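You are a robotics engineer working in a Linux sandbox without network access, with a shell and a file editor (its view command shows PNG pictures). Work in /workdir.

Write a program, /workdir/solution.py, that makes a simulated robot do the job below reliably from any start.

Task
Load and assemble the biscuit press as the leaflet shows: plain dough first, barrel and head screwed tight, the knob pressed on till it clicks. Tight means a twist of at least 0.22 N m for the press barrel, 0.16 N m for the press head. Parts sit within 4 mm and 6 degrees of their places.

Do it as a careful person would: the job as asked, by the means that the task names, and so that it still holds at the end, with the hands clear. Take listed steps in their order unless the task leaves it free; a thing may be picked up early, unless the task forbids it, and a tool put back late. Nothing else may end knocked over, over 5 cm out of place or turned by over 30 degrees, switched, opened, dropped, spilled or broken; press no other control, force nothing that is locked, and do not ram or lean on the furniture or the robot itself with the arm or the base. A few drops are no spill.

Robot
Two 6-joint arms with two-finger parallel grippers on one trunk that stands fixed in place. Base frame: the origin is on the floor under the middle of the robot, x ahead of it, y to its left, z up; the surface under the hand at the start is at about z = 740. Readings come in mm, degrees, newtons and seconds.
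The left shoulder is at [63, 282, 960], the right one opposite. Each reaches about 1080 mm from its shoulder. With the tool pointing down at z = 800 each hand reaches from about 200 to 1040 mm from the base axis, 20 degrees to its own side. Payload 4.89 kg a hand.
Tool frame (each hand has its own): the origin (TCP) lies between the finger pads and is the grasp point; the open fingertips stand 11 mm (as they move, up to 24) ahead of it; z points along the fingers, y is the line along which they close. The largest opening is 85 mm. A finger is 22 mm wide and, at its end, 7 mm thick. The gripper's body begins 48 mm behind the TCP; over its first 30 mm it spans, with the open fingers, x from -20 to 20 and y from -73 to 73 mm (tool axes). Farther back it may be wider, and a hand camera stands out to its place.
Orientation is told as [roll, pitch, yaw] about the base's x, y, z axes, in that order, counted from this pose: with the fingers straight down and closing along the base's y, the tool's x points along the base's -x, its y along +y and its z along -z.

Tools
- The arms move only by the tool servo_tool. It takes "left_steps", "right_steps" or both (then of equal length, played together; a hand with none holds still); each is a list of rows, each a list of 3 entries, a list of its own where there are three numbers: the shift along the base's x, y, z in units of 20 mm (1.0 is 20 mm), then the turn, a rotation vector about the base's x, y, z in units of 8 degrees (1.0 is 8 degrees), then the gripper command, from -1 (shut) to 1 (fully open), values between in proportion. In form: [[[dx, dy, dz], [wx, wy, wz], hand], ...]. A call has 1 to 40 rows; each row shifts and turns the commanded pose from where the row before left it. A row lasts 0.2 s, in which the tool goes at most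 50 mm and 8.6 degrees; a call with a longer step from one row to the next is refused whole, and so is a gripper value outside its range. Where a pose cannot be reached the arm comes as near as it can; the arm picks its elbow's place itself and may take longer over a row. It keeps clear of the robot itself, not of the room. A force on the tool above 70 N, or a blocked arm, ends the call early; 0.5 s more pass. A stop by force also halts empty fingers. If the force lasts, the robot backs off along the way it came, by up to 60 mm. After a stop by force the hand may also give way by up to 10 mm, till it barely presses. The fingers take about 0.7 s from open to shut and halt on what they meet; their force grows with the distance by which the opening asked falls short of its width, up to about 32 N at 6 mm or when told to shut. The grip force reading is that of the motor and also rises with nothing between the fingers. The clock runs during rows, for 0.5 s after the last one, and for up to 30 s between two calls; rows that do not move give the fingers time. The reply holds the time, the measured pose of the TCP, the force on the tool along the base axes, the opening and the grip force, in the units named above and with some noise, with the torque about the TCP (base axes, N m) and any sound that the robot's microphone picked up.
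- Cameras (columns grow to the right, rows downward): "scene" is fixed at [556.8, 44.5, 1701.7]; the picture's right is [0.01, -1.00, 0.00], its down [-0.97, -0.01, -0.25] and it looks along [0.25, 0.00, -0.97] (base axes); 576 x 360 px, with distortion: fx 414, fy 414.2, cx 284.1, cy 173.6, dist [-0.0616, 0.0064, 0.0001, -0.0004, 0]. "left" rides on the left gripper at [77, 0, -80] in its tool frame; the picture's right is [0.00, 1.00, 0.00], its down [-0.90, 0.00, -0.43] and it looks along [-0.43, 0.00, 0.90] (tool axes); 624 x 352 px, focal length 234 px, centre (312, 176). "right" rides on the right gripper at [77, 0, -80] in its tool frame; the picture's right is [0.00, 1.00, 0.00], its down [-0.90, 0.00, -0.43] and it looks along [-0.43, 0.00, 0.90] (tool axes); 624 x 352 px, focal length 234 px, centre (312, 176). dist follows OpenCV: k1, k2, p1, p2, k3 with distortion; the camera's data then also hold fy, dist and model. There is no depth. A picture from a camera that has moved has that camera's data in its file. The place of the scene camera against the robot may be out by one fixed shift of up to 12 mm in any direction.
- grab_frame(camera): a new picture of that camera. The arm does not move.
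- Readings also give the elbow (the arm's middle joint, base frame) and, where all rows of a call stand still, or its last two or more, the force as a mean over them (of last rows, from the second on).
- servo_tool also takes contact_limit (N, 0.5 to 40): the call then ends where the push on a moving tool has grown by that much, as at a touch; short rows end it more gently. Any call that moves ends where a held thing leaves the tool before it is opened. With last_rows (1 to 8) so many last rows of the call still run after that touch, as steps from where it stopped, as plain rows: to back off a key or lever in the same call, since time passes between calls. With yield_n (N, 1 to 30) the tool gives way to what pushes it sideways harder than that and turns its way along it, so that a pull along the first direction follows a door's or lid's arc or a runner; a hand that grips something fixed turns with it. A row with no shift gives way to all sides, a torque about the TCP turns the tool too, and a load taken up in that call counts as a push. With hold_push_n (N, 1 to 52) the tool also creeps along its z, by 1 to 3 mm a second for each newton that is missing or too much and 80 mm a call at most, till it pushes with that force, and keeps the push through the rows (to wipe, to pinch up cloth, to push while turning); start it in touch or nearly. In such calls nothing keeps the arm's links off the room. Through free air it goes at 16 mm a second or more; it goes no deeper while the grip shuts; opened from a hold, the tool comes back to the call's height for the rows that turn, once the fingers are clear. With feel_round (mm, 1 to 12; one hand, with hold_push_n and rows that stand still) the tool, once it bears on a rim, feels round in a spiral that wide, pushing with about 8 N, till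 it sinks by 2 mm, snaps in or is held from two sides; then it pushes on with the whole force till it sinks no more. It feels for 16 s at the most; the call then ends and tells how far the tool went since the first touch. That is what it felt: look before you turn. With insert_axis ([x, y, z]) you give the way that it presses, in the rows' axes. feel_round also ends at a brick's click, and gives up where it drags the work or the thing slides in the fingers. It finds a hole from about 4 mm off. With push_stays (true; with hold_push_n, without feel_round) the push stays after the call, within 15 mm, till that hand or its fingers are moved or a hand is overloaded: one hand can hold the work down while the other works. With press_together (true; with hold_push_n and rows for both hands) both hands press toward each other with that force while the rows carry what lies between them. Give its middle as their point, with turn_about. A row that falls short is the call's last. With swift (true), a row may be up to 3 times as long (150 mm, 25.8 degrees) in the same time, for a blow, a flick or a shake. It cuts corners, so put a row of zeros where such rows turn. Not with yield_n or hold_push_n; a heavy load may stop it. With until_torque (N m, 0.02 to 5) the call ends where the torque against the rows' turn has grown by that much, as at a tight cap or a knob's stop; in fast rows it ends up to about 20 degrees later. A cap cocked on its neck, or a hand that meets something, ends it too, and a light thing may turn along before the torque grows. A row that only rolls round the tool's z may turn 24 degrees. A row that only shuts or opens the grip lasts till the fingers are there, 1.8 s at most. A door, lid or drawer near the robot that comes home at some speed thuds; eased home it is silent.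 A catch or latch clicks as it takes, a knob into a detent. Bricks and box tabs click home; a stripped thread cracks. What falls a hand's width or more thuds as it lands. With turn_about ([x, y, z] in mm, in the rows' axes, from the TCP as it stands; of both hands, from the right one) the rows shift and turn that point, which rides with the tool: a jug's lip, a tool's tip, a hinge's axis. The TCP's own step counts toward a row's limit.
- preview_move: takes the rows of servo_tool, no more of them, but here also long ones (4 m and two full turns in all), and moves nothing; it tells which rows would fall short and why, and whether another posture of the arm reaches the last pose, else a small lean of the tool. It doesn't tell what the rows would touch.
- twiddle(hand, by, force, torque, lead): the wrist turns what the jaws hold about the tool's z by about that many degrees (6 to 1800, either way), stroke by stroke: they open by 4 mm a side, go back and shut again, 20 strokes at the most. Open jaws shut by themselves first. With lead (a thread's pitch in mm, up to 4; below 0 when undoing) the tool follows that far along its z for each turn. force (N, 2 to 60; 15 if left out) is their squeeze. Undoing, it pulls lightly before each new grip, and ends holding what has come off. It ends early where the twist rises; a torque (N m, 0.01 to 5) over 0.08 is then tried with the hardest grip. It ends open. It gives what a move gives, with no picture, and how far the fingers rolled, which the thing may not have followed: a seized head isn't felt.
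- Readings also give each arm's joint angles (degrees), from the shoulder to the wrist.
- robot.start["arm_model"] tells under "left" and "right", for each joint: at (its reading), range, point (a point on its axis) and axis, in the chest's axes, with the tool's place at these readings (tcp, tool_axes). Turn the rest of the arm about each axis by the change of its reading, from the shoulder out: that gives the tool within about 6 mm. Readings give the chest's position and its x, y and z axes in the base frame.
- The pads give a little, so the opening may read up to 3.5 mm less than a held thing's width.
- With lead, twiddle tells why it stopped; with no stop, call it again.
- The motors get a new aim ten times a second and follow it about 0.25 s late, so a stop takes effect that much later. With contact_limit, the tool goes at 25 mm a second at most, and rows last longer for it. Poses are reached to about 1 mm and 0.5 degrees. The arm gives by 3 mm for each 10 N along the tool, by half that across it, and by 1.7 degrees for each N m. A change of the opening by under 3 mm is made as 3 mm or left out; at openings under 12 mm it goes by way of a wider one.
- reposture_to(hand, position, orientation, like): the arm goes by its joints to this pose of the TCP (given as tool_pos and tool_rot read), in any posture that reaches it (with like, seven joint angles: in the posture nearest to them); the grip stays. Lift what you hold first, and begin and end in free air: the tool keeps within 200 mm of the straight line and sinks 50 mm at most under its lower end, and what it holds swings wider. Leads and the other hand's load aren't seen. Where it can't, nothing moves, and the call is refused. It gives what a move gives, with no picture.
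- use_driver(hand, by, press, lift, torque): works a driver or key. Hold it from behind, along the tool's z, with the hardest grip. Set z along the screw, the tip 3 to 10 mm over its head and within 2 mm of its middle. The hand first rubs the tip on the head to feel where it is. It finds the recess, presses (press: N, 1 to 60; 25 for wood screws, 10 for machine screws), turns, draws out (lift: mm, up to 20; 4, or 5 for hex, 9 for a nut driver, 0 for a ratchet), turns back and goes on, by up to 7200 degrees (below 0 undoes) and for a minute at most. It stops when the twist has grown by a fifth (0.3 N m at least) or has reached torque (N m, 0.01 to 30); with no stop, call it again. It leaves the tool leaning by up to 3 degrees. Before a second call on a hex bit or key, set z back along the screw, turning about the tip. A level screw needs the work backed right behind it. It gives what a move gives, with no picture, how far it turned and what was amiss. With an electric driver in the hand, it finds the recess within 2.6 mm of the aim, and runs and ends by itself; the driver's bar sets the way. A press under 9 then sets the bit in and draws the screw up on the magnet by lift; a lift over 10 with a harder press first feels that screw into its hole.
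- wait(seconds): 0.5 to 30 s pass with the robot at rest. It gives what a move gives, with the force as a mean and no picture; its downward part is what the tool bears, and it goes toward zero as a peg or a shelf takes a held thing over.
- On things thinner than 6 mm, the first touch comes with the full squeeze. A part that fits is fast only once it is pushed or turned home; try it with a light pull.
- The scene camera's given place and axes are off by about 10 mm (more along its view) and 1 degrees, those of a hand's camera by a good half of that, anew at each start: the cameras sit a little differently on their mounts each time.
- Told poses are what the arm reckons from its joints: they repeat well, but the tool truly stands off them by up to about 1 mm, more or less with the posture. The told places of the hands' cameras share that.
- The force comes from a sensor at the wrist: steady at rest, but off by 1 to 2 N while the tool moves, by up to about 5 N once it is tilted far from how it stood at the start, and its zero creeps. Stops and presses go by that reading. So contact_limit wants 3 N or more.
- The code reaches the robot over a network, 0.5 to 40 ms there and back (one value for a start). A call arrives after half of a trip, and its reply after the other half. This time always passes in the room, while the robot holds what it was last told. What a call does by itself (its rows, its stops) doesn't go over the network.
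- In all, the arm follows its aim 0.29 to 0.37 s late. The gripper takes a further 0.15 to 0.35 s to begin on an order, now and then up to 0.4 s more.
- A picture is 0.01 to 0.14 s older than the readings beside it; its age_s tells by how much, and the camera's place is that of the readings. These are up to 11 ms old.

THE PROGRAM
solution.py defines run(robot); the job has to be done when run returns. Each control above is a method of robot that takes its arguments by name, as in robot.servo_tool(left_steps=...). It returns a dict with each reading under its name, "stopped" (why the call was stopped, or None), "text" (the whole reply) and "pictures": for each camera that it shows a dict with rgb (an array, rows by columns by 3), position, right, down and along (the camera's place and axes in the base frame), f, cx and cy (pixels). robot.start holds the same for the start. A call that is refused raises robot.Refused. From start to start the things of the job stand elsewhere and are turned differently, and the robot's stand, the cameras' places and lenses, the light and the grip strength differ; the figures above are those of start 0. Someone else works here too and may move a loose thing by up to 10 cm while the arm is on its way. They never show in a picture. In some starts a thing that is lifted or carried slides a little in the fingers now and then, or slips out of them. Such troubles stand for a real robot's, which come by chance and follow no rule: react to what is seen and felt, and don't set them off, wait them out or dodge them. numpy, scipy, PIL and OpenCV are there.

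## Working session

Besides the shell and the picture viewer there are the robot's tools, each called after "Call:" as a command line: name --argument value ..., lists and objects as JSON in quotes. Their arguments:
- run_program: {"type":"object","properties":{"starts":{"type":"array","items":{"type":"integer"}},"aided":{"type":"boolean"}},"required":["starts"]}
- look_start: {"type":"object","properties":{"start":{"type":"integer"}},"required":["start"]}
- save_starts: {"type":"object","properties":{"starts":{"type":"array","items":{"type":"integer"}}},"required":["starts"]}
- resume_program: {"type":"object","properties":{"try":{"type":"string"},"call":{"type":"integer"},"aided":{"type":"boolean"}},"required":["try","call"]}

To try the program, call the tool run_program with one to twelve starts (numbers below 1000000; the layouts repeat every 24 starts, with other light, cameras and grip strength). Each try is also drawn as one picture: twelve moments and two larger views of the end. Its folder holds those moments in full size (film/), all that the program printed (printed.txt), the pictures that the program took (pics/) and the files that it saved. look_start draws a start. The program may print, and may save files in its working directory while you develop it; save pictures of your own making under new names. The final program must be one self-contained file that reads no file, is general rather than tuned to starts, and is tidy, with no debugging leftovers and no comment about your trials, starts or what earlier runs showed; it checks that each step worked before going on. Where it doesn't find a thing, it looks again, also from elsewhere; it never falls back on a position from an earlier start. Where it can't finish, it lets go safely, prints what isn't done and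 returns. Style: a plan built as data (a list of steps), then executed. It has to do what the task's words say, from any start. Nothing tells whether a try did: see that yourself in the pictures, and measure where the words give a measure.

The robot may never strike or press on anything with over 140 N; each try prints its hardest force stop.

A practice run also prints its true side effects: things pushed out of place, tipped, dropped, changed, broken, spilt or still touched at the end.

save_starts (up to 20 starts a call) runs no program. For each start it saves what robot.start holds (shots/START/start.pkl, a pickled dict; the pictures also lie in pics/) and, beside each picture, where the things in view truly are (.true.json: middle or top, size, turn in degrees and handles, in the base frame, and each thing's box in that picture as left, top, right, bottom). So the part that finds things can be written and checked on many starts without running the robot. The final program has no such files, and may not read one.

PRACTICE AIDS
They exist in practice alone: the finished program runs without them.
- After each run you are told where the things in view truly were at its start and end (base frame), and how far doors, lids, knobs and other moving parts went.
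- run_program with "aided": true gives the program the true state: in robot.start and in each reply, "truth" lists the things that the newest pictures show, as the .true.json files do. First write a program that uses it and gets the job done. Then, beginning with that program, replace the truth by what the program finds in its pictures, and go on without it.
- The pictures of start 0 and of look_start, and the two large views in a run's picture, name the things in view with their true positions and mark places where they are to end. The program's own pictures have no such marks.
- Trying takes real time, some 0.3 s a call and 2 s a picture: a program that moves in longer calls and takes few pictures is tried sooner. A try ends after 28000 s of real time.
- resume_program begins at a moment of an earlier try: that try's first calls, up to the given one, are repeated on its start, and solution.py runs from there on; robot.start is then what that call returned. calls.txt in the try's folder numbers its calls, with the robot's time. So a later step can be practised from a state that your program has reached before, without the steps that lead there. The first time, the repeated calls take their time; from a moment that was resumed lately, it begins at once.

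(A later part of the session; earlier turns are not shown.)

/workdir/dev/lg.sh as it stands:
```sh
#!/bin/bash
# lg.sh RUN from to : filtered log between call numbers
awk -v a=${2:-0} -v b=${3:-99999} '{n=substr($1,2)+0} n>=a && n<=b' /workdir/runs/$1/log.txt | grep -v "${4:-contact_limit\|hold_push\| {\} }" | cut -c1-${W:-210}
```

```bash
cd /workdir; cat dev/p6_steps.py
```

```text
# --------------------------------------------------------------------------------- the assembly

WORK_HEIGHT = 1040.0  # the highest that a hand works over the press
STANDOFF = 110.0  # from where a steadying hand comes in
THREAD_LENGTH = 7.5
SCREW_PUSH = 12.0
TOUCH_DEPTH = 7.0  # how far the fingertips feel for a part below where its top is due
TWIST_MARGIN = 0.05  # N m, for the noise of the torque reading


def sight_press(crew, picture, but=None):
    """Corrects the place of the press by its topmost part, if the picture takes that in."""
    scene, parts = crew.scene, [crew.known(name) for name in ("foot", *crew.fitted) if name != but]
    top = max(parts, key=lambda thing: thing.pos[2] + thing.shape.height).copy()
    around, before = scene.others(but) + [hand.load for hand in crew.hands if hand.hold], top.pos.copy()
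    edges = picture.edges(top, around, 2)
    if edges is None or edges.length.sum() < 40:
        return
    adjust([top], [picture], around, only_shifted, (6, 4, 2, 1.5))
    edges = picture.edges(top, around, 2)
    if edges is None or edges.support < 0.25 * edges.length.sum():
        raise Trouble("the press is no longer where it was seen")
    scene.things["foot"].nudge(top.pos - before)
    crew.restack()


def look_into_press(crew, hand):
    """A picture from straight over the press, with the hand beside it."""
    lens = at_height(crew.known("foot").pos, crew.rim_height() + 135)
    rot = upright(np.arange(-180, 180, 15))
    pos = lens - rot @ (LENS_PLACE + [-8, 0, 0])
    gap = crew.clearance(hand, pos, rot, hand.opening)
    best = np.argmax(np.minimum(gap, 20) - 0.05 * norm(turn_vector(rot @ hand.rot.T)))
    crew.travel(hand, pos[best], rot[best])
    picture = hand.look()
    sight_press(crew, picture, but="rod")  # seen end on, it tells too little
    return picture


def bring_over(crew, hand, gap=4.0):
    """Brings the held part upright just over the top of the press, by sight."""
    hold = hand.hold
    drop = crew.rim_height() - crew.seat(hold.thing.name)[2]
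    place = crew.pose_at_press(hold, drop + 30)
    if place is None:
        raise Trouble(f"the {hold.thing.name} cannot be brought to the press")
    crew.carry(hand, *place)
    picture = hand.look()
    crew.follow_load(hand, picture)
    sight_press(crew, picture)
    yaw = azimuth(-(place[1] @ turn(swing(hold.thing.axis, -UP)).T)[:, 0])
    pos, rot = hold.poses(crew.seat(hold.thing.name) + (drop + gap) * UP, yaw)
    hand.go(at_height(pos, hand.pos[2]), rot)
    if hand.feel(pos - hand.pos, limit=4, stride=4) > 2:
        raise Trouble(f"the {hold.thing.name} hangs lower than it was seen")
    hand.settle(pos, rot)


def lower_in(crew, hand, depth, slack):
    """Lowers the held part until its underside is so deep under the press's top, trying a little aside if it is caught."""
    goal, centre, rot = crew.rim_height() - depth, hand.pos.copy(), hand.rot
    for aside in [STILL] + [0.8 * heading(angle) for angle in (0, 120, 240)] + [1.5 * heading(angle) for angle in (60, 180, 300)]:
        if aside.any():
            hand.shift((centre[2] - hand.pos[2]) * UP)
            hand.settle(centre + aside, rot)
        if hand.feel((goal - hand.load.pos[2]) * UP, limit=3) < slack:
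            return
    hand.shift((centre[2] + 15 - hand.pos[2]) * UP)
    raise Trouble(f"the {hand.hold.thing.name} does not go in")


def leave(crew, hand, opening=None):
    """Lets go of a part in the press and lifts the hand off it."""
    crew.fitted.append(hand.hold.thing.name)
    crew.release(hand, opening)
    crew.restack()
    hand.go(hand.pos + 45 * UP, hand.rot, stride=12)


def touch_top(crew, hand, name, aside=STILL):
    """How far a fitted part stands above its seat, as felt with the shut fingertips."""
    thing = crew.known(name)
    top = thing.pos + thing.shape.height * UP + aside
    hand.grip(0)
    over = at_height(top, crew.rim_height() + 22 + tip_length(0))
    crew.travel(hand, over, upright(yaw_and_tilt(hand.rot)[0]))
    hand.feel((top[2] - TOUCH_DEPTH - hand.tips[2]) * UP, limit=3)
    high = hand.tips[2] - top[2]
    hand.go(over + 15 * UP, hand.rot)
    return high


def steadying_pose(crew, point, width, hands, lifts=(0,), least_gap=5):
    """A hand and a nearly level pose of it that grip the press on its axis while the other hand works above.

    Also tells the least of the lifts by which the press has to be raised for that.
    """
    yaw, lean = np.array(list(product(range(-180, 180, 5), (-75, -82)))).T
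    rot, opening, press = upright(yaw + 180, lean), min(width + 30, FULL_OPENING), ["foot", *crew.fitted]
    for lift in lifts:
        pos, choices = point + lift * UP - (tip_length(width) - 9) * rot[:, :, 2], []
        way = [pos - share * STANDOFF * rot[:, :, 2] for share in (0, 0.25, 0.5, 0.75, 1)]
        for rank, hand in enumerate(hands):
            gap = np.min([crew.clearance(hand, p, rot, opening, ignore=press) for p in way], 0)
            above = [crew.other(hand).kin.slack(point + (lift + 80) * UP, upright(yaw + spin)) for spin in range(140, 201, 10)]
            slack = np.min([hand.kin.slack(p, rot) for p in way] + above, 0)
            usable = (gap > least_gap) & (slack > 1) & (hand.sign * rot[:, 1, 2] < 0)
            merit = np.minimum(gap, 30) / 2 + np.minimum(slack, 12) - 0.1 * lean - 3 * rank
            choices += [(merit[k], (hand, k)) for k in np.flatnonzero(usable)]
        for hand, k in best_of(choices, 12):
            if crew.way(hand, way[-1][k], rot[k]):
                return hand, pos[k], rot[k], lift
    raise Trouble("no hand can get at the press to steady it")


@contextmanager
def steadied(crew, hand, pos, rot, width):
    """Holds the press from the side with this hand while the block runs."""
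    hand.asked = min(width + 30, FULL_OPENING)
    crew.travel(hand, pos - STANDOFF * rot[:, 2], rot)
    try:
        hand.go(pos - 45 * rot[:, 2], rot, stride=15)
        hand.reach_for("press", pos, rot)
        idle = hand.force
        hand.grip(0)
        if abs(hand.opening - width) > 4:
            raise Trouble("the steadying hand has not got the press")
        hand.rest()
        hand.shift(rot[:, 1] * np.clip(GIVE * (hand.force - idle) @ rot[:, 1], -2, 2))
        yield
    finally:
        hand.grip(width + 30)
        hand.go(pos - STANDOFF * rot[:, 2], rot, stride=15)


def choose_site(crew, foot):
    """The best place for the press that both hands reach from above, and the parts that are in the way there."""
    spots = crew.scene.spots("foot")
    if foot.tilt < 3 and norm(spots - foot.pos).min() < 9:
        spots = np.vstack([foot.pos, spots])
    slack = np.min([hand.kin.slack_over(spots, WORK_HEIGHT) for hand in crew.hands], 0)
    room = crew.scene.room("foot", spots)
    cost = 999 * (slack < 2) + 2 * np.maximum(14 - slack, 0) + 0.1 * np.abs(spots[:, 1]) + 12 * (norm(spots - foot.pos) > 0)
    for name, gap in room.items():
        cost += 0.3 * np.clip(45 - gap, 0, 45 - ELBOW_ROOM) + (gap < ELBOW_ROOM) * 25 if name in PARTS else 999 * (gap < 25) + np.maximum(50 - gap, 0)
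    best = cost.argmin()
    return spots[best], [name for name, gap in room.items() if gap[best] < ELBOW_ROOM]


def set_up(crew, name):
    """Stands the foot where both hands can work on it, and sharpens both cameras' places on it."""
    for _ in range(8):
        foot = crew.inspect(name)
        crew.site, in_the_way = choose_site(crew, foot)
        for other in in_the_way:
            crew.relocate(crew.inspect(other))
        if norm(crew.site - foot.pos) < 8 and foot.tilt < 3:
            break
        if not in_the_way:
            crew.relocate(foot, [crew.site])
    else:
        raise Trouble("the foot does not stay where it is put")
    for hand in sorted(crew.hands, key=lambda hand: norm(hand.pos - foot.pos)):
        yaws = np.array([-120, -40, 40, 120]) + 15 * hand.sign
        pictures = crew.views(hand, [(foot.pos + height * UP - aside * rot[:, 0], rot) for rot in upright(yaws)
                                     for height, aside in ((90, 0), (110, 60))])
        if crew.scene.fit(foot, pictures) < GOOD_MATCH:
            raise Trouble("the foot is no longer where it was seen")
        adjust([foot], pictures, crew.scene.others(), standing_at(BOARD_TOP), (3, 2, 1.5, 1.5), [hand])


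def still_outside(crew, name):
    """Whether a part has yet to be brought; one that is nowhere in sight, or was lost over the press, may be in there."""
    losses = [hand.losses.pop(name) for hand in crew.hands if name in hand.losses]
    if name not in crew.scene.things or any(norm((pos - crew.seat(name))[:2]) < 25 for pos in losses):
        crew.fitted.append(name)
        crew.restack()
    return name not in crew.fitted


def not_inside(crew, name):
    crew.fitted.remove(name)
    del crew.scene.things[name]
    return Trouble(f"the {name} is not in the press")


def lay_in(crew, name):
    """Lets the disc fall into the foot from just over the rim, and feels that it lies flat."""
    if still_outside(crew, name):
        hand = crew.fetch(name, 14)
        bring_over(crew, hand, gap=10)
        hand.feel((crew.rim_height() - 2 - hand.tips[2]) * UP, limit=3)
        leave(crew, hand)
    hand = nearest_hand(crew)
    for aside in [STILL] + [9 * heading(angle) for angle in (0, 90, 180, 270)] + [STILL]:
        high = touch_top(crew, hand, name, aside)
        if high < 2 - TOUCH_DEPTH:
            raise not_inside(crew, name)
        if high < 2.6 and not aside.any():
            return
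    raise Trouble("the disc does not lie flat")


def nearest_hand(crew):
    """The hand that is at the press; with none there, one is brought over it."""
    foot = crew.known("foot")
    hand = min(crew.hands, key=lambda hand: norm(hand.pos - foot.pos))
    crew.park(crew.other(hand))
    if norm((hand.pos - foot.pos)[:2]) > 20:
        look_into_press(crew, hand)
    return hand


def fill_in(crew, name, hues):
    """Lowers a log of dough into the barrel, lets it slide down, and looks that it is there."""
    if still_outside(crew, name):
        hand = crew.fetch(name, 85)
        bring_over(crew, hand)
        lower_in(crew, hand, depth=hand.tips[2] - hand.load.pos[2] - 4, slack=5)
        leave(crew, hand)
    hand = nearest_hand(crew)
    picture, mouth = look_into_press(crew, hand), at_height(crew.seat(name), crew.rim_height())
    inside = mouth + [radius * heading(angle) for radius in (5, 10, 15) for angle in range(0, 360, 15)]
    if not crew.scene.tinted(picture, inside, hues):
        raise not_inside(crew, name)


def sink_in(crew, name):
    """Lets the piston slide down the barrel, and feels that it rests on both logs."""
    if still_outside(crew, name):
        hand = crew.fetch(name, 5)
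        bring_over(crew, hand)
        lower_in(crew, hand, depth=11, slack=4)
        leave(crew, hand, opening=30)
    high = touch_top(crew, nearest_hand(crew), name)
    if high < 1 - TOUCH_DEPTH:
        raise not_inside(crew, name)
    if high > 3:
        raise Trouble(f"the piston stands {high:.0f} mm over its place")


def stick_in(crew, name):
    """Lowers the rod through the head until it rests in the piston."""
    if still_outside(crew, name):
        hand = crew.fetch(name, 10)
        bring_over(crew, hand)
        lower_in(crew, hand, depth=crew.rim_height() - crew.seat(name)[2] + 1, slack=12)
        leave(crew, hand)
    high = touch_top(crew, nearest_hand(crew), name)
    if high < 1 - TOUCH_DEPTH:
        raise not_inside(crew, name)
    if high > 4:
        raise Trouble(f"the rod stands {high:.0f} mm over its place")


def stands_on_thread(crew, name):
    """Whether a threaded part is square on the press already, where it may have caught the thread."""
    thing = crew.known(name)
    off = thing.pos - crew.seat(name)
    return thing.tilt < 5 and norm(off[:2]) < 4 and off[2] < THREAD_LENGTH + 3


def take_on_thread(crew, name):
    """Grips a threaded part where it stands on the press; returns the hand."""
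    for hold in crew.holds(crew.inspect(name), PARTS[name].fitting, [0]):
        if crew.approach(hold.hand, hold.pos, hold.rot, hold.opening):
            crew.grasp(hold)
            return hold.hand
    raise Trouble(f"no hand gets at the {name} on the press")


def set_on_thread(crew, name):
    """Brings a threaded part and lowers it to where its thread is due; returns the hand."""
    hand = crew.fetch(name, THREAD_LENGTH)
    hold, taken = hand.hold, PARTS[name].fitting[0].reach * UP
    bring_over(crew, hand)
    if norm((hold.thing.pos - taken) / [1.6, 1.6, 7]) > 1 or hold.thing.tilt < 177:
        raise Trouble(f"the {name} has shifted in the fingers")
    centre = crew.seat(name)
    hand.roll(hand.room_to_roll(1))
    rot = upright(yaw_and_tilt(hand.rot)[0])
    hand.settle(at_height(centre - rot @ hold.thing.pos, hand.pos[2]), rot)
    hand.feel((centre[2] + THREAD_LENGTH - 4 - hand.load.pos[2]) * UP, limit=4, stride=1)
    return hand


def screw_on(crew, name):
    """Runs a threaded part down; one that meets no thread is set aside, to be tried the other way up."""
    begun = stands_on_thread(crew, name)
    hand = take_on_thread(crew, name) if begun else set_on_thread(crew, name)
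    high = hand.load.pos[2] - crew.seat(name)[2]
    if (begun or high > THREAD_LENGTH - 3) and run_down(hand, min(high, THREAD_LENGTH) if begun else THREAD_LENGTH):
        crew.scene.things["foot"].pos[:2] = hand.pos[:2]
        leave(crew, hand)
        return
    hand.shift(30 * UP)
    try:
        crew.set_down(hand, crew.handy_spots([hand], name))
    finally:
        if name in TWO_ENDED and high < THREAD_LENGTH - 1:
            crew.scene.tops[name] = -UP
    raise Trouble(f"the {name} takes no thread")


def run_down(hand, length):
    """Turns the held part in strokes until it seats; backs it out again if it has not sunk by that length."""
    sunk = turned = 0.0
    while turned < 5 * 360:
        hand.play([(STILL, STILL)] * 4, hold_push_n=SCREW_PUSH)
        height, stroke = hand.pos[2], min(hand.room_to_roll(-1), 320)
        seated = not hand.roll(-stroke, stride=10, hold_push_n=SCREW_PUSH, until_torque=0.15)
        sunk, turned = sunk + height - hand.pos[2], turned + stroke
        hand.check_hold()
        if not seated:
            hand.shift(GIVE * SCREW_PUSH * UP)
        if seated or (turned > 600 and sunk < 1):
            break
        hand.grip(hand.hold.opening)
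        hand.roll(hand.room_to_roll(1))
        hand.grip(0)
        hand.check_hold()
    taken = sunk >= length - 2.5 and (seated or sunk > 2)
    if not taken:
        unscrew(hand, turned)
    return taken


def unscrew(hand, angle):
    """Backs a part out of a thread that it has not taken well."""
    while angle > 0:
        hand.grip(hand.hold.opening)
        hand.roll(-hand.room_to_roll(-1))
        hand.grip(0)
        stroke = hand.room_to_roll(1)
        hand.roll(stroke, stride=10)
        hand.shift(1.5 * UP)
        angle -= stroke


def twist(hand, tight, idle):
    """Turns in small steps until the twist is well over what counts as tight; returns the most reached."""
    most, stalled, aim = 0.0, 0, tight + 2 * TWIST_MARGIN
    for _ in range(int(hand.room_to_roll(-1) / 2) - 15):
        hand.play([(STILL, -(2 if most < 0.6 * tight else 1) * UP)] + [(STILL, STILL)] * 2)
        now = hand.torque[2] - idle
        most, stalled = max(most, now), (stalled + 1) * (now < most + 0.02)
        if most > aim or (most > 0.6 * tight and stalled > 3):
            break
    for stride in (3, 6):  # in a weak grip the pads creep, and only a brisk turn gets more through them
        if most < tight + TWIST_MARGIN:
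            hand.roll(-15, stride, until_torque=float(aim - hand.torque[2] + idle))
            most = aim if "torque" in hand.stopped else most
    return most


def tighten(crew, name, tight, against, height, width, lifts):
    """Turns a part tight while the other hand holds the part that it is screwed to, lifted to where that hand gets at it."""
    grip, point = PARTS[name].fitting[0], lambda: crew.seat(against) + height * UP
    helper, _, side_rot, lift = steadying_pose(crew, point(), width, crew.hands[::-1], lifts)
    driver = crew.other(helper)
    crew.park(helper)
    rot = upright(azimuth(side_rot[:, 2]) + 190)
    place = lambda: crew.seat(name) + grip.reach * UP
    holding = lambda: abs(driver.opening - grip.width) < 4
    driver.asked = grip.width + 16
    crew.travel(driver, place() + 60 * UP, rot)
    sight_press(crew, driver.look())
    driver.reach_for(name, place(), rot)
    driver.grip(0)
    try:
        if holding():
            driver.shift(lift * UP, stride=6)
            driver.rest(5)
        if not holding():
            raise Trouble(f"the {name} is not between the fingers")
        idle = driver.torque[2]
        _, pos, side_rot, _ = steadying_pose(crew, point(), width, [helper], [lift], least_gap=2)
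        with steadied(crew, helper, pos, side_rot, width):
            reached = twist(driver, tight, idle)
    finally:
        driver.rest()
        if lift and holding():
            driver.feel((place()[2] - 4 - driver.pos[2]) * UP, limit=4, stride=3)
        driver.grip(grip.width + 16)
        driver.go(at_height(driver.pos, place()[2] + 60), driver.rot, stride=15)
    crew.park(helper)
    if reached < tight + TWIST_MARGIN:
        raise Trouble(f"the {name} took only {reached:.2f} N m")
    print(f"{name} tightened with {reached:.2f} N m")


def snap_on(crew, name):
    """Sets the knob on the rod; the other hand then pushes the rod up into it, which spares the dough."""
    hands = sorted(crew.hands, key=lambda hand: -norm(crew.known(name).pos - hand.kin.base))
    helper, _, side_rot, _ = steadying_pose(crew, crew.seat("rod") + 62 * UP, 10, hands)
    hand = crew.fetch(name, 10, [crew.other(helper)])
    bring_over(crew, hand)
    rot = upright(azimuth(side_rot[:, 2]) + 180) @ turn(swing(hand.hold.thing.axis, -UP))
    hand.go(hand.pos + 10 * UP, hand.rot)
    hand.settle(crew.seat(name) + 17 * UP - rot @ hand.hold.thing.pos, rot)
    lower_in(crew, hand, depth=10, slack=4)
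    _, pos, side_rot, _ = steadying_pose(crew, crew.seat("rod") + 62 * UP, 10, [helper], least_gap=2)
    with steadied(crew, helper, pos, side_rot, 10):
        helper.sounds.clear()
        risen = 0
        while risen < 26 and not any("snap" in sound or "click" in sound for sound in helper.sounds):
            helper.shift(2 * UP)
            risen += 2
        clicked = risen < 26
        helper.shift(2 * UP)
        helper.shift(-(risen - 3) * UP, stride=3)
    if not clicked:
        raise Trouble("the knob did not click")
    leave(crew, hand)


@dataclass(frozen=True)
class Step:
    words: str
    action: Callable
    part: str
    details: dict = field(default_factory=dict)


PLAN = [
    Step("stand the foot within reach", set_up, "foot"),
    Step("lay the disc in the foot", lay_in, "disc"),
    Step("screw the barrel on", screw_on, "barrel"),
    Step("tighten the barrel", tighten, "barrel", dict(tight=0.22, against="foot", height=25, width=64.4, lifts=(22, 36, 50, 70))),
    Step("load the plain dough", fill_in, "plain", dict(hues=(40, 100))),
    Step("load the cocoa dough", fill_in, "cocoa", dict(hues=(-10, 40))),
    Step("put the piston in", sink_in, "piston"),
    Step("screw the head on", screw_on, "head"),
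    Step("tighten the head", tighten, "head", dict(tight=0.16, against="barrel", height=60, width=48.8, lifts=(0, 20, 40))),
    Step("put the rod in", stick_in, "rod"),
    Step("press the knob on", snap_on, "knob"),
]
ATTEMPTS = 8


@contextmanager
def if_possible():
    try:
        yield
    except Exception as trouble:
        print(f"while drawing back: {trouble}")


def free_hands(crew):
    """Draws both hands back and sets down whatever is held; failing a free place, right where the hand is."""
    for hand in sorted(crew.hands, key=lambda hand: -hand.pos[2]):
        with if_possible():
            hand.go(hand.pos + 25 * UP, hand.rot, stride=8)
        if hand.hold:
            with if_possible():
                crew.set_down(hand, crew.handy_spots([hand], hand.hold.thing.name), tilt=90 * hand.hold.part.slender)
        if hand.hold:
            hand.shift((TABLE_TOP - hand.tips[2]) * UP, stride=2, contact_limit=3)
            crew.release(hand)
            hand.shift(HOVER * UP)
        hand.grip(max(hand.asked, hand.opening + 10))


def bring_back(crew):
    """Takes the half-built press straight back to its site, barely off the board, if it has a free lane."""
    scene, foot = crew.scene, crew.inspect("foot")
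    press = [thing for thing in scene.others() if norm((thing.pos - foot.pos)[:2]) < 10]
    names, lift = [thing.name for thing in press], (BOARD_TOP + 4 - foot.lowest) * UP
    lane = np.linspace(STILL, (crew.site - foot.pos) * [1, 1, 0], 10)
    if any(gap.min() < 1 for name, gap in scene.room("foot", foot.pos + lane).items() if name not in names):
        return
    handles = [name for name in ("barrel", "head") if name in crew.fitted] or ["foot"]
    holds = [hold for name in handles for hold in crew.holds(crew.known(name), PARTS[name].moving, np.arange(-60, 61, 15))]
    for hold in sorted(holds, key=lambda hold: hold.cost):
        hand, poses = hold.hand, hold.pos + np.vstack([lane + lift, lane[-1] + HOVER * UP])
        if (crew.clearance(hand, poses, np.array([hold.rot] * len(poses)), hold.opening, ignore=names).min() > 3
                and crew.approach(hand, hold.pos, hold.rot, hold.opening)):
            hand.reach_for("press", hold.pos, hold.rot)
            hand.grip(0)
            if abs(hand.opening - hold.width) < 4 and hand.shift(lift, stride=3):
                hand.shift(lane[-1], stride=4, contact_limit=6)
                hand.feel(-8 * UP)
            hand.grip(hold.opening)
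            for thing in press:
                thing.nudge((hand.pos - hold.pos) * [1, 1, 0])
            hand.go(hand.pos + HOVER * UP, hold.rot, stride=15)
            crew.survey()
            return


def take_stock(crew):
    """Looks over the table, and brings the press back if it has left its site."""
    crew.survey()
    if crew.site is not None and norm(crew.known("foot").pos - crew.site) > 15:
        if crew.fitted:
            bring_back(crew)
        else:
            set_up(crew, "foot")


def carry_out(crew, step):
    for attempt in range(ATTEMPTS):
        try:
            if attempt or crew.scene is None:
                take_stock(crew)
            step.action(crew, step.part, **step.details)
            return True
        except Exception as trouble:
            print(f"{step.words}: {trouble}")
            free_hands(crew)
    return False


def run(robot):
    crew = Crew(robot)
    todo = list(PLAN)
    while todo and carry_out(crew, todo[0]):
        print(f"done: {todo.pop(0).words}")
    for step in todo:
        print(f"NOT DONE: {step.words}")
    for hand in sorted(crew.hands, key=lambda hand: -hand.pos[2]) if crew.scene else ():
        with if_possible():
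            crew.park(hand)
```

```bash
cd /workdir; cat dev/x_debug.py; cat dev/x_stress.py; cat dev/t_off.py; cat dev/t_rod.py; wc -l runs/094_start259/log.txt runs/094_start252/log.txt runs/094_start257/log.txt
```

```text
# ================================================================== DEBUG HARNESS (not in the final file)
import pickle, time, traceback
NAMES={'foot':'biscuit press foot','disc':'star disc','plain':'plain dough log','cocoa':'cocoa dough log','piston':'press piston','rod':'press rod','barrel':'press barrel','head':'press head','knob':'press knob','holder':'beech holder'}
D=dict(T={},t=0,n=0,pics=[],crew=None,last={})
LOG=open('log.txt','w')
def log(*a):
    LOG.write(f"[{D['n']} t{D['t']:.0f}] "+' '.join(str(np.round(x,2).tolist()) if isinstance(x,(np.ndarray,float)) else str(x) for x in a)+'\n'); LOG.flush()
class Spy:
    def __init__(s,r): s.r=r; s.start=r.start; s.Refused=r.Refused; s.see(r.start)
    def see(s,rep):
        t=rep.get('truth') or []
        if isinstance(t,dict): t=t.get('things',t)
        D['last']={o['name']:o for o in t}
        for o in t:
            old=D['T'].get(o['name']); c=D['crew']
            held=[NAMES[h.hold.thing.name] for h in c.hands if h.hold] if c else []
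            if old and o['name'] not in held and norm(np.subtract(old['centre'],o['centre']))>4 and 'door' not in o['name']: log('  truth moved',o['name'],old['centre'],o['centre'],o.get('tilt'))
            D['T'][o['name']]=o
    def servo_tool(s,**k):
        rep=s.r.servo_tool(**k); D['n']+=1; D['t']=rep['time_s']; side='left' if 'left_steps' in k else 'right'
        ex=[l for l in rep['text'].splitlines() if l.startswith('heard')]
        rows=k[side+'_steps']; opts={a:b for a,b in k.items() if 'steps' not in a}
        if rep.get('stopped') or ex or opts or D.get('verbose'): log('   ',side[0],len(rows),np.sum([r[0] for r in rows],0)*20,opts,rep[side+'_tool_pos'],'F',rep[side+'_contact_force'],'T',rep[side+'_torque'][2],'w',rep[side+'_gripper_width'],rep[side+'_grasp_force'],(rep.get('stopped') or '')[8:75],ex)
        return rep
    def grab_frame(s,**k):
        rep=s.r.grab_frame(**k); D['n']+=1; s.see(rep); return rep
def err(t):
    o=D['T'].get(NAMES[t.name])
    return '?' if not o else f"err {np.round(t.middle-o['centre'],1).tolist()} tilt {t.tilt:.1f}/{o['tilt']}"
def wrap(owner,name,after=None,before=None):
    f=owner[name] if isinstance(owner,dict) else getattr(owner,name)
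    def g(*a,**k):
        b=before(*a,**k) if before else None
        r=f(*a,**k)
        if after: after(r,b,*a,**k)
        return r
    if isinstance(owner,dict): owner[name]=g
    else: setattr(owner,name,g)
def keep(p,b,hand):
    c=D['crew']; p.k=len(D['pics'])
    D['pics'].append(dict(n=D['n'],side=hand.side,rgb=cv2.imencode('.png',np.ascontiguousarray(p.rgb))[1],f=p.focal,cx=p.centre[0]+.5,cy=p.centre[1]+.5,axes=p.told_axes,pos=hand.pos,opening=hand.opening,lens_axes=hand.lens_axes,fix=hand.lens_fix,truth=dict(D['T']),
      things={k:(t.pos.copy(),t.rot.copy()) for k,t in c.scene.things.items()} if c.scene else {},board=(c.scene.board.pos,c.scene.board.rot) if c.scene else None,white=dict(c.scene.white) if c.scene else None,fitted=list(c.fitted),site=c.site,tops=dict(c.scene.tops) if c.scene else None,hold=hand.hold and (hand.hold.thing.name,hand.hold.thing.pos.copy(),hand.hold.thing.rot.copy())))
wrap(Hand,'look',keep)
wrap(Hand,'take',lambda r,b,h,rep:setattr(h,'squeeze',float(rep[h.side+'_grasp_force'])))
wrap(Crew,'__init__',lambda r,b,c,robot:D.update(crew=c))
def searched(r,b,sc,name,pics,least):
    t=sc.things.get(name); o=D['T'].get(NAMES[name])
    if len(pics)>4 and t and o and norm((t.middle-o['centre'])[:2])<2.5 and abs(t.tilt-o['tilt'])<5: return
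    log('search',name,[p.k for p in pics][:1],len(pics),'MISSING' if t is None else f'{np.round(t.middle).tolist()} {err(t)} m={sc.match(t,pics):.2f}',f'{time.process_time()-b:.1f}s')
wrap(Scene,'search',searched,lambda *a:time.process_time())
wrap(Crew,'pick',lambda r,b,c,h:log('picked w',h.hand.opening,'in hand',h.thing.pos,h.thing.axis))
wrap(Crew,'grasp',None,lambda c,h:log('pick',h.thing.name,h.hand.side,h.pos,'yaw',round(yaw_and_tilt(h.rot)[0]),'slant',round(norm(yaw_and_tilt(h.rot)[1])),'lean',h.lean,'open',h.opening,'cost',h.cost))
def sol(r,b,c,hand,p):
    r=hand.hold.thing; h=b; o=D['last'].get(NAMES[h.name]); w=h.carried(p.tool_pos,p.tool_rot)
    log('  load',h.name,'pic',p.k,'seen-exp',r.middle-h.middle,swing(h.axis,r.axis),'true-exp',None if not o else (o['centre']-w.middle)@p.tool_rot,o and o['tilt'],'col',round(c.scene.colour_share(w,p),2),'sq',hand.squeeze)
wrap(Crew,'follow_load',sol,lambda c,h,p:h.hold.thing.copy())
wrap(globals(),'bring_back',lambda r,b,c:log('brought back',b,c.known('foot').pos,c.site),lambda c:c.known('foot').pos.copy())
wrap(globals(),'run_down',lambda r,b,h,l:log('run down from',b,r,h.pos[2]),lambda h,l:h.load.pos[2]-D['crew'].seat(h.hold.thing.name)[2])
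wrap(Crew,'set_down',lambda r,b,c,h,*a,**k:log('set down',b,c.scene.things[b].pos,c.scene.things[b].tilt),lambda c,h,*a,**k:h.hold.thing.name)
G=globals()
wrap(G,'sight_press',lambda r,b,c,p,**k:log('  press pic',p.k,p.hand.side[0],c.scene.things['foot'].pos[:2],'shift',(c.scene.things['foot'].pos-b)[:2],err(c.scene.things['foot'])),lambda c,p,**k:c.scene.things['foot'].pos.copy())
wrap(G,'touch_top',lambda r,b,c,h,n,*a:log('touch',n,float(r)))
wrap(G,'steadying_pose',lambda r,b,*a,**k:log('steady',r[0].side,r[1],round(azimuth(r[2][:,2])),round(angle_between(r[2][:,2],-UP)),r[0].kin.solve(r[1],r[2])[0].round()))
wrap(G,'twist',lambda *a:D.update(verbose=False),lambda *a:D.update(verbose=True))
wrap(G,'carry_out',lambda r,b,c,s:(log('== end',s.words,r,f'cpu {time.process_time()-b:.0f}s',*[h.lens_fix for h in c.hands if s.part=='foot']),D.update(verbose=False)),lambda c,s:(D.update(verbose=s.part=='knob' and False),time.process_time())[1])
wrap(G,'free_hands',None,lambda c:log('!! TROUBLE',traceback.format_exc().strip().splitlines()[-1] if 'Trouble:' in traceback.format_exc()[-200:] else traceback.format_exc()[-900:]))
wrap(Scene,'gone',lambda r,b,sc,t,ps:r and log('gone?',t.name,[p.k for p in ps]))
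def tint(r,b,sc,p,pts,c):
    rgb=p.sample(p.rgb,p.project(pts)).mean(0)/sc.white[p.hand.side]; t=-np.diff(rgb)/rgb.sum(); log('tint pic',p.k,c,r,rgb,float(norm(t)),round(azimuth(t)))
wrap(Scene,'tinted',tint)
wrap(Hand,'slip_over',lambda r,b,h,*a:log('wedge',r,h.asked,h.opening,h.squeeze))
wrap(Crew,'shove',None,lambda c,t:log('shove',t.name))
wrap(Crew,'tip_up',lambda r,b,c,t:log('tipped',t.name,r))
wrap(Hand,'preset',lambda r,b,h,*a:log('preset',h.asked,h.opening))
wrap(Crew,'survey',None,lambda c:log('survey'))
_run=run
def run(robot):
    if 'arm_model' in robot.start: pickle.dump({**robot.start,'pictures':{k:{**p,'rgb':None} for k,p in robot.start['pictures'].items()}},open('start.pkl','wb'))
    try: _run(Spy(robot))
    except Exception: log(traceback.format_exc()); print(traceback.format_exc()[-600:])
    finally: pickle.dump(D['pics'],open('pics.pkl','wb'))

# stress harness: the test itself opens the fingers once per part somewhere along the carry
_go=Hand.go; ST=dict(rng=None,left={},done=set())
def go_(h,pos,rot,stride=25.0):
    if ST['rng'] is None: ST['rng']=np.random.default_rng(int(abs(h.robot.start['left_tool_pos'][0]*977+h.robot.start['right_tool_pos'][1]*131+h.robot.start['pictures']['left']['rgb'].sum())))
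    rng=ST['rng']
    if h.hold and h.hold.thing.name not in ST['done'] and not D.get('calm'):
        n=h.hold.thing.name
        left=ST['left'].setdefault(n,rng.uniform(20,420) if rng.random()<STRESS.get(n,0.5) else 1e9)
        d=norm(pos-h.pos)
        if d>left:
            path=h.route((h.pos,h.rot),(pos,rot),8); k=max(1,int((len(path[0])-1)*left/d)); _go(h,path[0][k],path[1][k],stride)
            ST['done'].add(n); a=h.asked; log('## DROP',n,h.load.middle,round(h.load.tilt)); h.grip(h.hold.width+10); h.rest(3); h.grip(a); h.rest(3); h.check_hold()
        ST['left'][n]=left-d
    _go(h,pos,rot,stride)
Hand.go=go_
wrap(G,'free_hands',lambda *a:D.update(calm=False),lambda c:D.update(calm=True))
STRESS=dict(disc=0.6,rod=1.0,foot=0.1,barrel=0.1,head=0.15,piston=0.1,knob=0.2,plain=0.5,cocoa=0.5)
"""re-runs searches of a run offline: t_off.py RUN name k0 n"""
from pics import *
def again(run,name,k0,n):
    P=pickle.load(open(glob.glob(f'/workdir/runs/{run}*/pics.pkl')[0],'rb')); last=P[min(k0+n,len(P)-1)]
    pics=[revive(dict(e,fix=[x for x in P[:k0+n+12] if x['side']==e['side']][-1]['fix'],white={}))[0] for e in P[k0:k0+n]]; sc=revive(last)[1]; sc.things.pop(name,None)
    t0=time.time(); sc.search(name,pics,0); t=sc.things.get(name); o=P[k0+n-1]['truth'].get(NAMES[name])
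    print(run,name,k0,n,t and (t.middle.round().tolist(),round(t.tilt),round(azimuth(t.axis)),round(sc.match(t,pics),2),name=="rod" and [round(groove_contrast(t,z,pics),1) for z in (99,11)]),'true',o and (o['centre'],o['tilt']),f'{time.time()-t0:.1f}s')
if __name__=='__main__':
    a=sys.argv[1:]
    for i in range(0,len(a),4): again(a[i],a[i+1],int(a[i+2]),int(a[i+3]))
"""match of the true lying rod, and what each source proposes"""
from pics import *
def again(run,k0,n,show=False):
    name='rod'
    P=pickle.load(open(glob.glob(f'/workdir/runs/{run}*/pics.pkl')[0],'rb')); last=P[min(k0+n,len(P)-1)]
    pics=[revive(dict(e,fix=[x for x in P[:k0+n+12] if x['side']==e['side']][-1]['fix'],white={}))[0] for e in P[k0:k0+n]]; sc=revive(last)[1]; sc.things.pop(name,None)
    o=P[k0+n-1]['truth'].get(NAMES[name]); print(run,o)
    best=None
    for yaw in range(0,360,10):
        t=Thing(name,STILL,turn(yaw*UP)@turn([0,90,0])); t.nudge(np.array(o['centre'])-t.middle); m=sc.fit(t,pics)
        if best is None or m>best[0]: best=(m,t)
    m,t=best; print('true fit',round(m,2),t.middle.round(),round(azimuth(t.axis)),'outline',round(sc.outline(t,pics),2),'odds',sc.odds_on(t,pics).mean().round(2), [round(sc.match(t,[p]),2) for p in pics])
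    for src in (sc.by_colour,sc.by_outline):
        for x in src(name,pics):
            m=sc.fit(x,pics); print('  ',src.__name__,x.middle.round(),round(x.tilt),round(azimuth(x.axis)),round(m,2),'outline',round(sc.outline(x,pics),2),'odds',sc.odds_on(x,pics).mean().round(2))
    if show:
        sheet([cv2.resize(draw(p,[t],[t],2),(624,352),interpolation=cv2.INTER_AREA) for p in pics[:4]],2)
a=sys.argv[1:]
for i in range(0,len(a),3): again(a[i],int(a[i+1]),int(a[i+2]),True)
  125 runs/094_start259/log.txt
  239 runs/094_start252/log.txt
  415 runs/094_start257/log.txt
  779 total
```

```bash
cd /workdir; W=200 dev/lg.sh 094_start259 0 99999 | tail -75
```

```text
[191 t287] search barrel [32] 2 [814.0, 64.0, 802.0] err [-0.8, -0.9, -0.0] tilt 0.0/0 m=0.77 1.1s
[193 t292] pick barrel left [814.2, 64.08, 845.3] yaw 0 slant 0 lean 0.0 open 64.8 cost 1.32
[204 t303]   load barrel pic 36 seen-exp [1.83, -0.05, 0.17] [0.12, -1.68, 0.0] true-exp [-1.56, 0.29, 2.29] 0 col 0.88 sq 30.7
[204 t303] picked w 48.7 in hand [0.45, -0.16, 93.96] [0.03, 0.0, -1.0]
[208 t306]   load barrel pic 37 seen-exp [0.0, 0.0, 0.0] [0.0, -0.0, -0.0] true-exp [-2.92, 1.02, 2.01] 2 col 0.94 sq 30.7
[208 t306]   press pic 37 l [755.04, 2.76] shift [0.3, -0.3] err [-1.0, -0.2, 0.5] tilt 0.0/0
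[246 t383] run down from 10.13 True 842.9
[248 t386] == end screw the barrel on True cpu 2s
[248 t386] steady right [758.74, -5.81, 801.32] 115 75 [5.0, 69.0, 47.0, 63.0, 25.0, 35.0]
[252 t390]   truth moved press barrel [758.0, 4.0, 857.0] [757.0, 2.0, 820.0] 0
[252 t390]   press pic 38 l [755.81, 1.74] shift [0.71, -0.26] err [-1.2, -0.3, 0.5] tilt 0.0/0
[264 t406] steady right [759.45, -6.07, 801.3] 115 75 [5.0, 69.0, 46.0, 63.0, 25.0, 35.0]
[291 t450] == end tighten the barrel True cpu 0s
[301 t464] search plain [39] 2 [781.0, 190.0, 770.0] err [-0.7, -1.3, 0.5] tilt 0.0/0 m=1.14 0.4s
[303 t470] pick plain left [785.33, 189.72, 792.0] yaw 0 slant 16 lean -16.0 open 56.6 cost 17.34
[342 t519] preset 35.15 34.9
[370 t551] wedge None 35.15 35.7 1.7
[375 t554]   load plain pic 43 seen-exp [0.0, 0.0, 0.0] [0.0, -0.0, 0.0] true-exp [-0.65, 1.74, 0.38] 0 col 0.97 sq 1.0
[375 t554] picked w 35.7 in hand [-6.49, 0.0, 40.77] [0.27, -0.0, -0.96]
[378 t558] ## DROP plain [756.12, 57.8, 917.78] 0
[385 t566] !! TROUBLE <run_path>.Trouble: the plain is not between the fingers
[389 t571] survey
[436 t664]   press pic 55 r [757.14, -0.58] shift [0.27, -0.11] err [0.1, -0.6, 0.5] tilt 0.0/0
[439 t666]   press pic 56 r [757.13, -0.54] shift [-0.01, 0.04] err [0.1, -0.5, 0.5] tilt 0.0/0
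[439 t666] tint pic 56 (40, 100) False [0.4, 0.43, 0.44] 0.02 -142
[439 t666] !! TROUBLE <run_path>.Trouble: the plain is not in the press
[443 t670] survey
[494 t769] search plain [67] 2 [811.0, 335.0, 760.0] err [-0.9, -0.6, 0.7] tilt 90.3/93 m=0.91 0.5s
[494 t769] tipped plain False
[496 t776] pick plain left [819.68, 333.37, 774.78] yaw -13 slant 30 lean 60.0 open 57.4 cost 61.76
[502 t782] preset 36.55 36.3
[526 t810] wedge None 36.55 36.8 1.3
[531 t813]   load plain pic 71 seen-exp [-17.13, -0.36, 30.84] [0.01, 2.63, -0.02] true-exp [-26.19, 2.13, 47.67] 93 col 0.54 sq 0.0
[531 t813] picked w 36.3 in hand [-1.5, -0.36, 57.24] [-0.89, 0.0, -0.46]
[537 t825] !! TROUBLE <run_path>.Trouble: the plain is not between the fingers
[541 t830] survey
[593 t937] search plain [83] 2 [810.0, 337.0, 759.0] err [-1.5, -0.6, 0.4] tilt 89.7/93 m=0.91 0.4s
[593 t937] tipped plain False
[595 t941] pick plain left [818.81, 335.03, 774.6] yaw 164 slant 30 lean -60.0 open 57.4 cost 64.37
[601 t946] preset 36.55 36.3
[629 t978] wedge None 36.55 36.8 1.2
[634 t982] !! TROUBLE <run_path>.Trouble: the plain is not between the fingers
[638 t987] survey
[690 t1094] search plain [98] 2 [790.0, 342.0, 760.0] err [-1.6, -1.0, 0.6] tilt 89.7/93 m=0.85 0.3s
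[690 t1094] tipped plain False
[692 t1101] pick plain left [798.63, 339.34, 774.8] yaw -18 slant 30 lean 60.0 open 57.4 cost 71.78
[698 t1107] preset 36.55 36.3
[721 t1134] wedge None 36.55 36.8 1.6
[726 t1138]   load plain pic 102 seen-exp [-15.4, -0.37, 30.12] [0.0, 1.13, -0.0] true-exp [-25.76, 1.52, 47.32] 93 col 0.55 sq 0.0
[726 t1138] picked w 36.3 in hand [0.07, -0.37, 57.01] [-0.87, 0.0, -0.49]
[731 t1148] !! TROUBLE <run_path>.Trouble: the plain is not between the fingers
[735 t1153] survey
[786 t1259] search plain [114] 2 [790.0, 343.0, 760.0] err [-0.9, -0.7, 0.6] tilt 90.2/93 m=0.86 0.3s
[786 t1259] tipped plain False
[788 t1262] pick plain left [798.31, 340.28, 774.67] yaw 160 slant 30 lean -60.0 open 57.4 cost 74.29
[794 t1268] preset 36.55 36.3
[822 t1300] wedge None 36.55 36.8 1.2
[827 t1304] !! TROUBLE <run_path>.Trouble: the plain is not between the fingers
[831 t1309] survey
[884 t1416] search plain [129] 2 [788.0, 344.0, 760.0] err [-1.4, -1.4, 0.6] tilt 89.7/93 m=0.85 0.4s
[884 t1416] tipped plain False
[886 t1423] pick plain left [795.68, 340.54, 774.74] yaw -21 slant 30 lean 60.0 open 57.4 cost 71.82
[892 t1428] preset 36.55 36.3
[912 t1453] wedge None 36.55 36.8 1.3
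[917 t1457]   load plain pic 133 seen-exp [0.0, 0.0, 0.0] [0.0, -0.0, 0.0] true-exp [-24.63, 1.64, 48.32] 93 col 0.53 sq 0.0
[917 t1457] picked w 36.3 in hand [15.02, 0.0, 27.17] [-0.87, -0.0, -0.5]
[922 t1467] !! TROUBLE <run_path>.Trouble: the plain is not between the fingers
[926 t1472] survey
[977 t1577] search plain [145] 2 [786.0, 345.0, 760.0] err [-0.8, -0.8, 0.6] tilt 89.9/93 m=0.88 0.4s
[977 t1577] tipped plain False
[979 t1580] pick plain left [794.42, 342.35, 774.69] yaw 161 slant 30 lean -60.0 open 57.4 cost 74.29
[985 t1586] preset 36.55 36.3
[1008 t1613] wedge None 36.55 36.8 1.4
[1013 t1617] !! TROUBLE <run_path>.Trouble: the plain is not between the fingers
[1017 t1622] == end load the plain dough False cpu 271s
```

```bash
cd /workdir; grep -n "DROP rod" runs/094_start252/log.txt; awk '/DROP rod/{f=1} f' runs/094_start252/log.txt | grep -v "contact_limit\|hold_push\| {} " | cut -c1-180 | head -40; grep -B12 -A3 "cannot reshape" runs/094_start263/log.txt | cut -c1-200 | tail -22
```

```text
185:[1105 t1560] ## DROP rod [872.05, 203.88, 903.5] 1
[1105 t1560] ## DROP rod [872.05, 203.88, 903.5] 1
[1109 t1564] !! TROUBLE <run_path>.Trouble: the rod is not between the fingers
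[1113 t1570] survey
[1120 t1578]   truth moved press rod [898.0, 197.0, 849.0] [806.0, 170.0, 757.0] 90
[1156 t1628] search rod [142] 10 MISSING 12.4s
[1165 t1673] search rod [152] 2 MISSING 4.5s
[1165 t1673] survey
[1205 t1731] search rod [154] 10 MISSING 14.2s
[1214 t1776] search rod [164] 2 MISSING 4.2s
[1214 t1776] !! TROUBLE <run_path>.Trouble: the rod is not in sight
[1218 t1784] survey
[1260 t1839] search rod [166] 10 MISSING 12.7s
[1269 t1884] search rod [176] 2 MISSING 4.1s
[1269 t1884] survey
[1309 t1943] search rod [178] 10 MISSING 14.7s
[1318 t1989] search rod [188] 2 MISSING 4.9s
[1318 t1989] !! TROUBLE <run_path>.Trouble: the rod is not in sight
[1322 t1998] survey
[1364 t2052] search rod [190] 10 MISSING 13.4s
[1364 t2052] search rod [190] 10 MISSING 13.4s
[1393 t2139] search rod [205] 2 MISSING 3.9s
[1393 t2139] survey
[1434 t2198] search rod [207] 10 MISSING 12.5s
[1443 t2243] search rod [217] 2 MISSING 3.8s
[1443 t2243] !! TROUBLE <run_path>.Trouble: the rod is not in sight
[1447 t2251] survey
[1489 t2307] search rod [219] 10 MISSING 13.4s
[1498 t2353] search rod [229] 2 MISSING 3.9s
[1498 t2353] survey
[1538 t2410] search rod [231] 10 MISSING 13.1s
[1547 t2455] search rod [241] 2 MISSING 3.8s
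[1547 t2455] !! TROUBLE <run_path>.Trouble: the rod is not in sight
[1551 t2463] survey
[1593 t2517] search rod [243] 10 MISSING 12.5s
[1603 t2564] search rod [253] 2 MISSING 3.8s
[1603 t2564] survey
[1643 t2622] search rod [255] 10 MISSING 11.6s
[1652 t2667] search rod [265] 2 MISSING 3.8s
[1652 t2667] !! TROUBLE <run_path>.Trouble: the rod is not in sight
[1656 t2675] survey
            ~~~~~~~~^^^^^^^^^^^^^^^^^
  File "solution.py", line 907, in fit
    adjust([thing], pictures, [self.board, *self.others()], self.resting, reaches)
    ~~~~~~^^^^^^^^^^^^^^^^^^^^^^^^^^^^^^^^^^^^^^^^^^^^^^^^^^^^^^^^^^^^^^^^^^^^^^^^
  File "solution.py", line 656, in adjust
    edges = picture.edges(thing, others, reach)
  File "solution.py", line 576, in edges
    keep = self.sample(self.open, self.project(points)) > 0
           ~~~~~~~~~~~^^^^^^^^^^^^^^^^^^^^^^^^^^^^^^^^^
  File "solution.py", line 567, in sample
    flat = pixels.reshape(len(pixels), -1, 2).astype(np.float32)
           ~~~~~~~~~~~~~~^^^^^^^^^^^^^^^^^^^^
ValueError: cannot reshape array of size 0 into shape (0,newaxis,2)

[1297 t1947] survey
[1341 t2009] search rod [197] 10 MISSING 12.8s
```

```bash
cd /workdir; sed -n '/^class Hand/,$p' dev/p1_core.py
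```

```text
class Hand:
    """One arm with its gripper and camera; turns poses into rows."""

    def __init__(self, robot, side):
        self.robot, self.side = robot, side
        self.sign = 1 if side == "left" else -1
        self.kin = Kinematics(robot.start, side)
        self.sounds = []
        self.take(robot.start)
        camera = robot.start["pictures"][side]
        self.lens_axes = np.array([camera["right"], camera["down"], camera["along"]]) @ self.rot
        self.lens_fix = np.zeros(6)  # shift and turn of the true camera against the told one
        self.lens_trust = np.diag(1 / LENS_SPREAD)
        self.asked = min(self.opening, FULL_OPENING)
        self.hold = None
        self.losses = {}  # where it has lost things

    def take(self, reply):
        get = lambda name: np.array(reply[f"{self.side}_{name}"], float)
        self.pos, self.force, self.torque = get("tool_pos"), get("contact_force"), get("torque")
        self.rot = Rotation.from_euler("xyz", get("tool_rot"), degrees=True).as_matrix() @ FINGERS_DOWN
        self.opening = float(get("gripper_width"))
        self.stopped = reply.get("stopped") or ""
        self.sounds += [line[6:].strip() for line in reply["text"].splitlines() if line.startswith("heard:")]

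    @property
    def tips(self):
        return self.pos + self.rot[:, 2] * tip_length(self.opening)

    @property
    def load(self):
        return self.hold.thing.carried(self.pos, self.rot)

    def distance(self, points):
        """Distance from points to this gripper and its wrist."""
        blocks, local = hand_blocks(self.opening), ((points - self.pos) @ self.rot)[..., None, :]
        to_blocks = norm(np.maximum(np.maximum(blocks[:, 0] - local, local - blocks[:, 1]), 0)).min(-1)
        to_links = norm(points[..., None, :] - self.kin.solve(self.pos, self.rot)[1]).min(-1) - LINK_RADIUS
        return np.minimum(to_blocks, to_links)

    def look(self):
        self.rest(1)
        return Picture(self.robot.grab_frame(camera=self.side)["pictures"][self.side], self)

    def play(self, steps, **options):
        """Runs (shift, turn) steps as rows; tells whether they all ran."""
        grip = float(np.clip(self.asked / FULL_OPENING * 2 - 1, -1, 1))
        rows = [[(np.asarray(shift) / 20).tolist(), (np.asarray(spin) / 8).tolist(), grip] for shift, spin in steps]
        for first in range(0, len(rows), 40):
            self.take(self.robot.servo_tool(**{self.side + "_steps": rows[first:first + 40]}, **options))
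            if self.stopped:
                return False
        return True

    def rest(self, rows=3):
        self.play([(STILL, STILL)] * rows)

    def grip(self, opening):
        self.asked = min(opening, FULL_OPENING)
        self.rest(1)
        if self.stopped:
            self.rest(4)

    def preset(self, opening):
        """Sets the empty jaws a little under an opening; where they stop depends on where they come from."""
        for tries, run_up in enumerate((14, 9, 19, 11, 16, 7, 13, 21, 8, 18, 10, 15)):
            self.grip(opening + run_up)
            self.grip(opening - 0.2 * (tries // 3))
            self.rest()
            if opening - 0.8 < self.opening <= opening:
                return

    def slip_over(self, goal, width):
        """Slides the jaws down over a soft thing, set narrower than it is; closing them on it could crush it."""
        over, rot = at_height(goal, self.pos[2]), self.rot
        for snug in SNUGNESS:
            self.preset(width - snug)
            self.settle(over, rot)
            self.rest()
            idle = self.force[2]
            for _ in range(30):
                self.play([(max(goal[2] - self.pos[2], -2) * UP, STILL)] + [(STILL, STILL)] * 2)
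                if self.pos[2] < goal[2] + 1:
                    return
                if self.force[2] - idle > 4.2:
                    break
            self.grip(width + 8)
            self.go(over, rot)
        raise Trouble("the fingers do not slide over the dough")

    def pinch_off(self, width):
        """Grips a thin thing with the fingertips right on what it lies on; a full squeeze would shoot it out."""
        self.grip(width + 5)
        self.feel(-5 * UP, limit=3, stride=1)
        self.shift(-3 * UP)
        self.grip(width - 3.2)
        self.rest(6)

    def shift(self, by, stride=10.0, **options):
        count = max(1, math.ceil(norm(by) / stride))
        return self.play([(by / count, STILL)] * count, **options)

    def roll(self, by, stride=22.0, **options):
        """Turns about the tool's own axis, counterclockwise as seen from behind the hand."""
        count = max(1, math.ceil(abs(by) / stride))
        return self.play([(STILL, -self.rot[:, 2] * by / count)] * count, **options)

    def room_to_roll(self, direction):
        angles = np.arange(5.0, 360.0, 5.0)
        slack = self.kin.slack(self.pos, turn(np.outer(angles, -direction * self.rot[:, 2])) @ self.rot)
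        return angles[np.argmax(slack < 2)] - 5

    def route(self, start, goal, stride=25.0):
        """Poses along a straight line, turning the way round that the wrist allows, or None."""
        (pos0, rot0), (pos1, rot1) = start, goal
        (yaw0, tilt0), (yaw1, tilt1) = yaw_and_tilt(rot0), yaw_and_tilt(rot1)
        short = (yaw1 - yaw0 + 180) % 360 - 180
        for spin in (short, short - math.copysign(360, short)):
            count = max(1, math.ceil(max(norm(pos1 - pos0) / stride, (abs(spin) + norm(tilt1 - tilt0)) / 8.3)))
            share = np.arange(count + 1)[:, None] / count
            pos = pos0 + share * (pos1 - pos0)
            rot = turn(tilt0 + share * (tilt1 - tilt0)) @ upright(yaw0 + share[:, 0] * spin)
            joints = self.kin.solve(pos, rot)[0]
            inside = (joints > self.kin.low - 4) & (joints < self.kin.high + 3)
            if inside[1:].all() and np.abs(np.diff(joints, axis=0)).max() < 45:
                return pos, rot
        return None

    def go(self, pos, rot, stride=25.0):
        """Moves straight through free air."""
        for _ in range(12):
            path = self.route((self.pos, self.rot), (pos, rot), stride)
            if path is None:
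                raise Trouble(f"the {self.side} hand cannot reach {np.round(pos)}")
            turns = turn_vector(path[1][1:] @ path[1][:-1].transpose(0, 2, 1))
            if self.play(zip(np.diff(path[0], axis=0), turns)):
                if norm(pos - self.pos) < 2.5 and norm(turn_vector(rot @ self.rot.T)) < 2:
                    return
            elif "left the tool" not in self.stopped:
                raise Trouble(f"the {self.side} hand met something on its way")
            self.check_hold()
        raise Trouble(f"the {self.side} hand does not get to {np.round(pos)}")

    def check_hold(self):
        """The jaws close when a rigid part leaves them."""
        if self.hold and not self.hold.part.soft and (abs(self.opening - self.hold.width) > 4 or self.opening < self.asked + 0.8):
            self.lose_hold()

    def lose_hold(self):
        load, self.hold = self.load, None
        self.losses[load.name] = load.pos
        raise Trouble(f"the {load.name} is not between the fingers")

    def settle(self, pos, rot, within=0.3):
        """Nudges the tool until it reads the pose; the joints stick by about half a millimetre."""
        self.go(pos, rot, stride=10)
        for _ in range(8):
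            miss, askew = pos - self.pos, turn_vector(rot @ self.rot.T)
            if norm(miss[:2]) < within and abs(miss[2]) < 0.7 and norm(askew) < 0.6:
                break
            self.play([(0.6 * miss, 0.4 * askew)])

    def feel(self, by, limit=4.0, stride=2.0):
        """Shifts until the tool bears on something; returns how much of the way is left."""
        way, goal, idle = unit(by), self.pos + by, self.force
        left = norm(by)
        for _ in range(12):
            if self.shift(way * left, stride, contact_limit=limit):
                break
            self.check_hold()
            lost_touch = "left the tool" in self.stopped
            self.rest()
            before, left = left, (goal - self.pos) @ way
            if left < 0.5 or (idle - self.force) @ way > 0.6 * limit or (before - left < 0.7 and not lost_touch):
                break
        return (goal - self.pos) @ way

    def reach_for(self, name, pos, rot):
        """Feels its way to where it is to grip a thing."""
        if self.feel(pos - self.pos, limit=5, stride=4) > 2.5:
            raise Trouble(f"the fingers met something at the {name}")
        self.settle(pos, rot)
```

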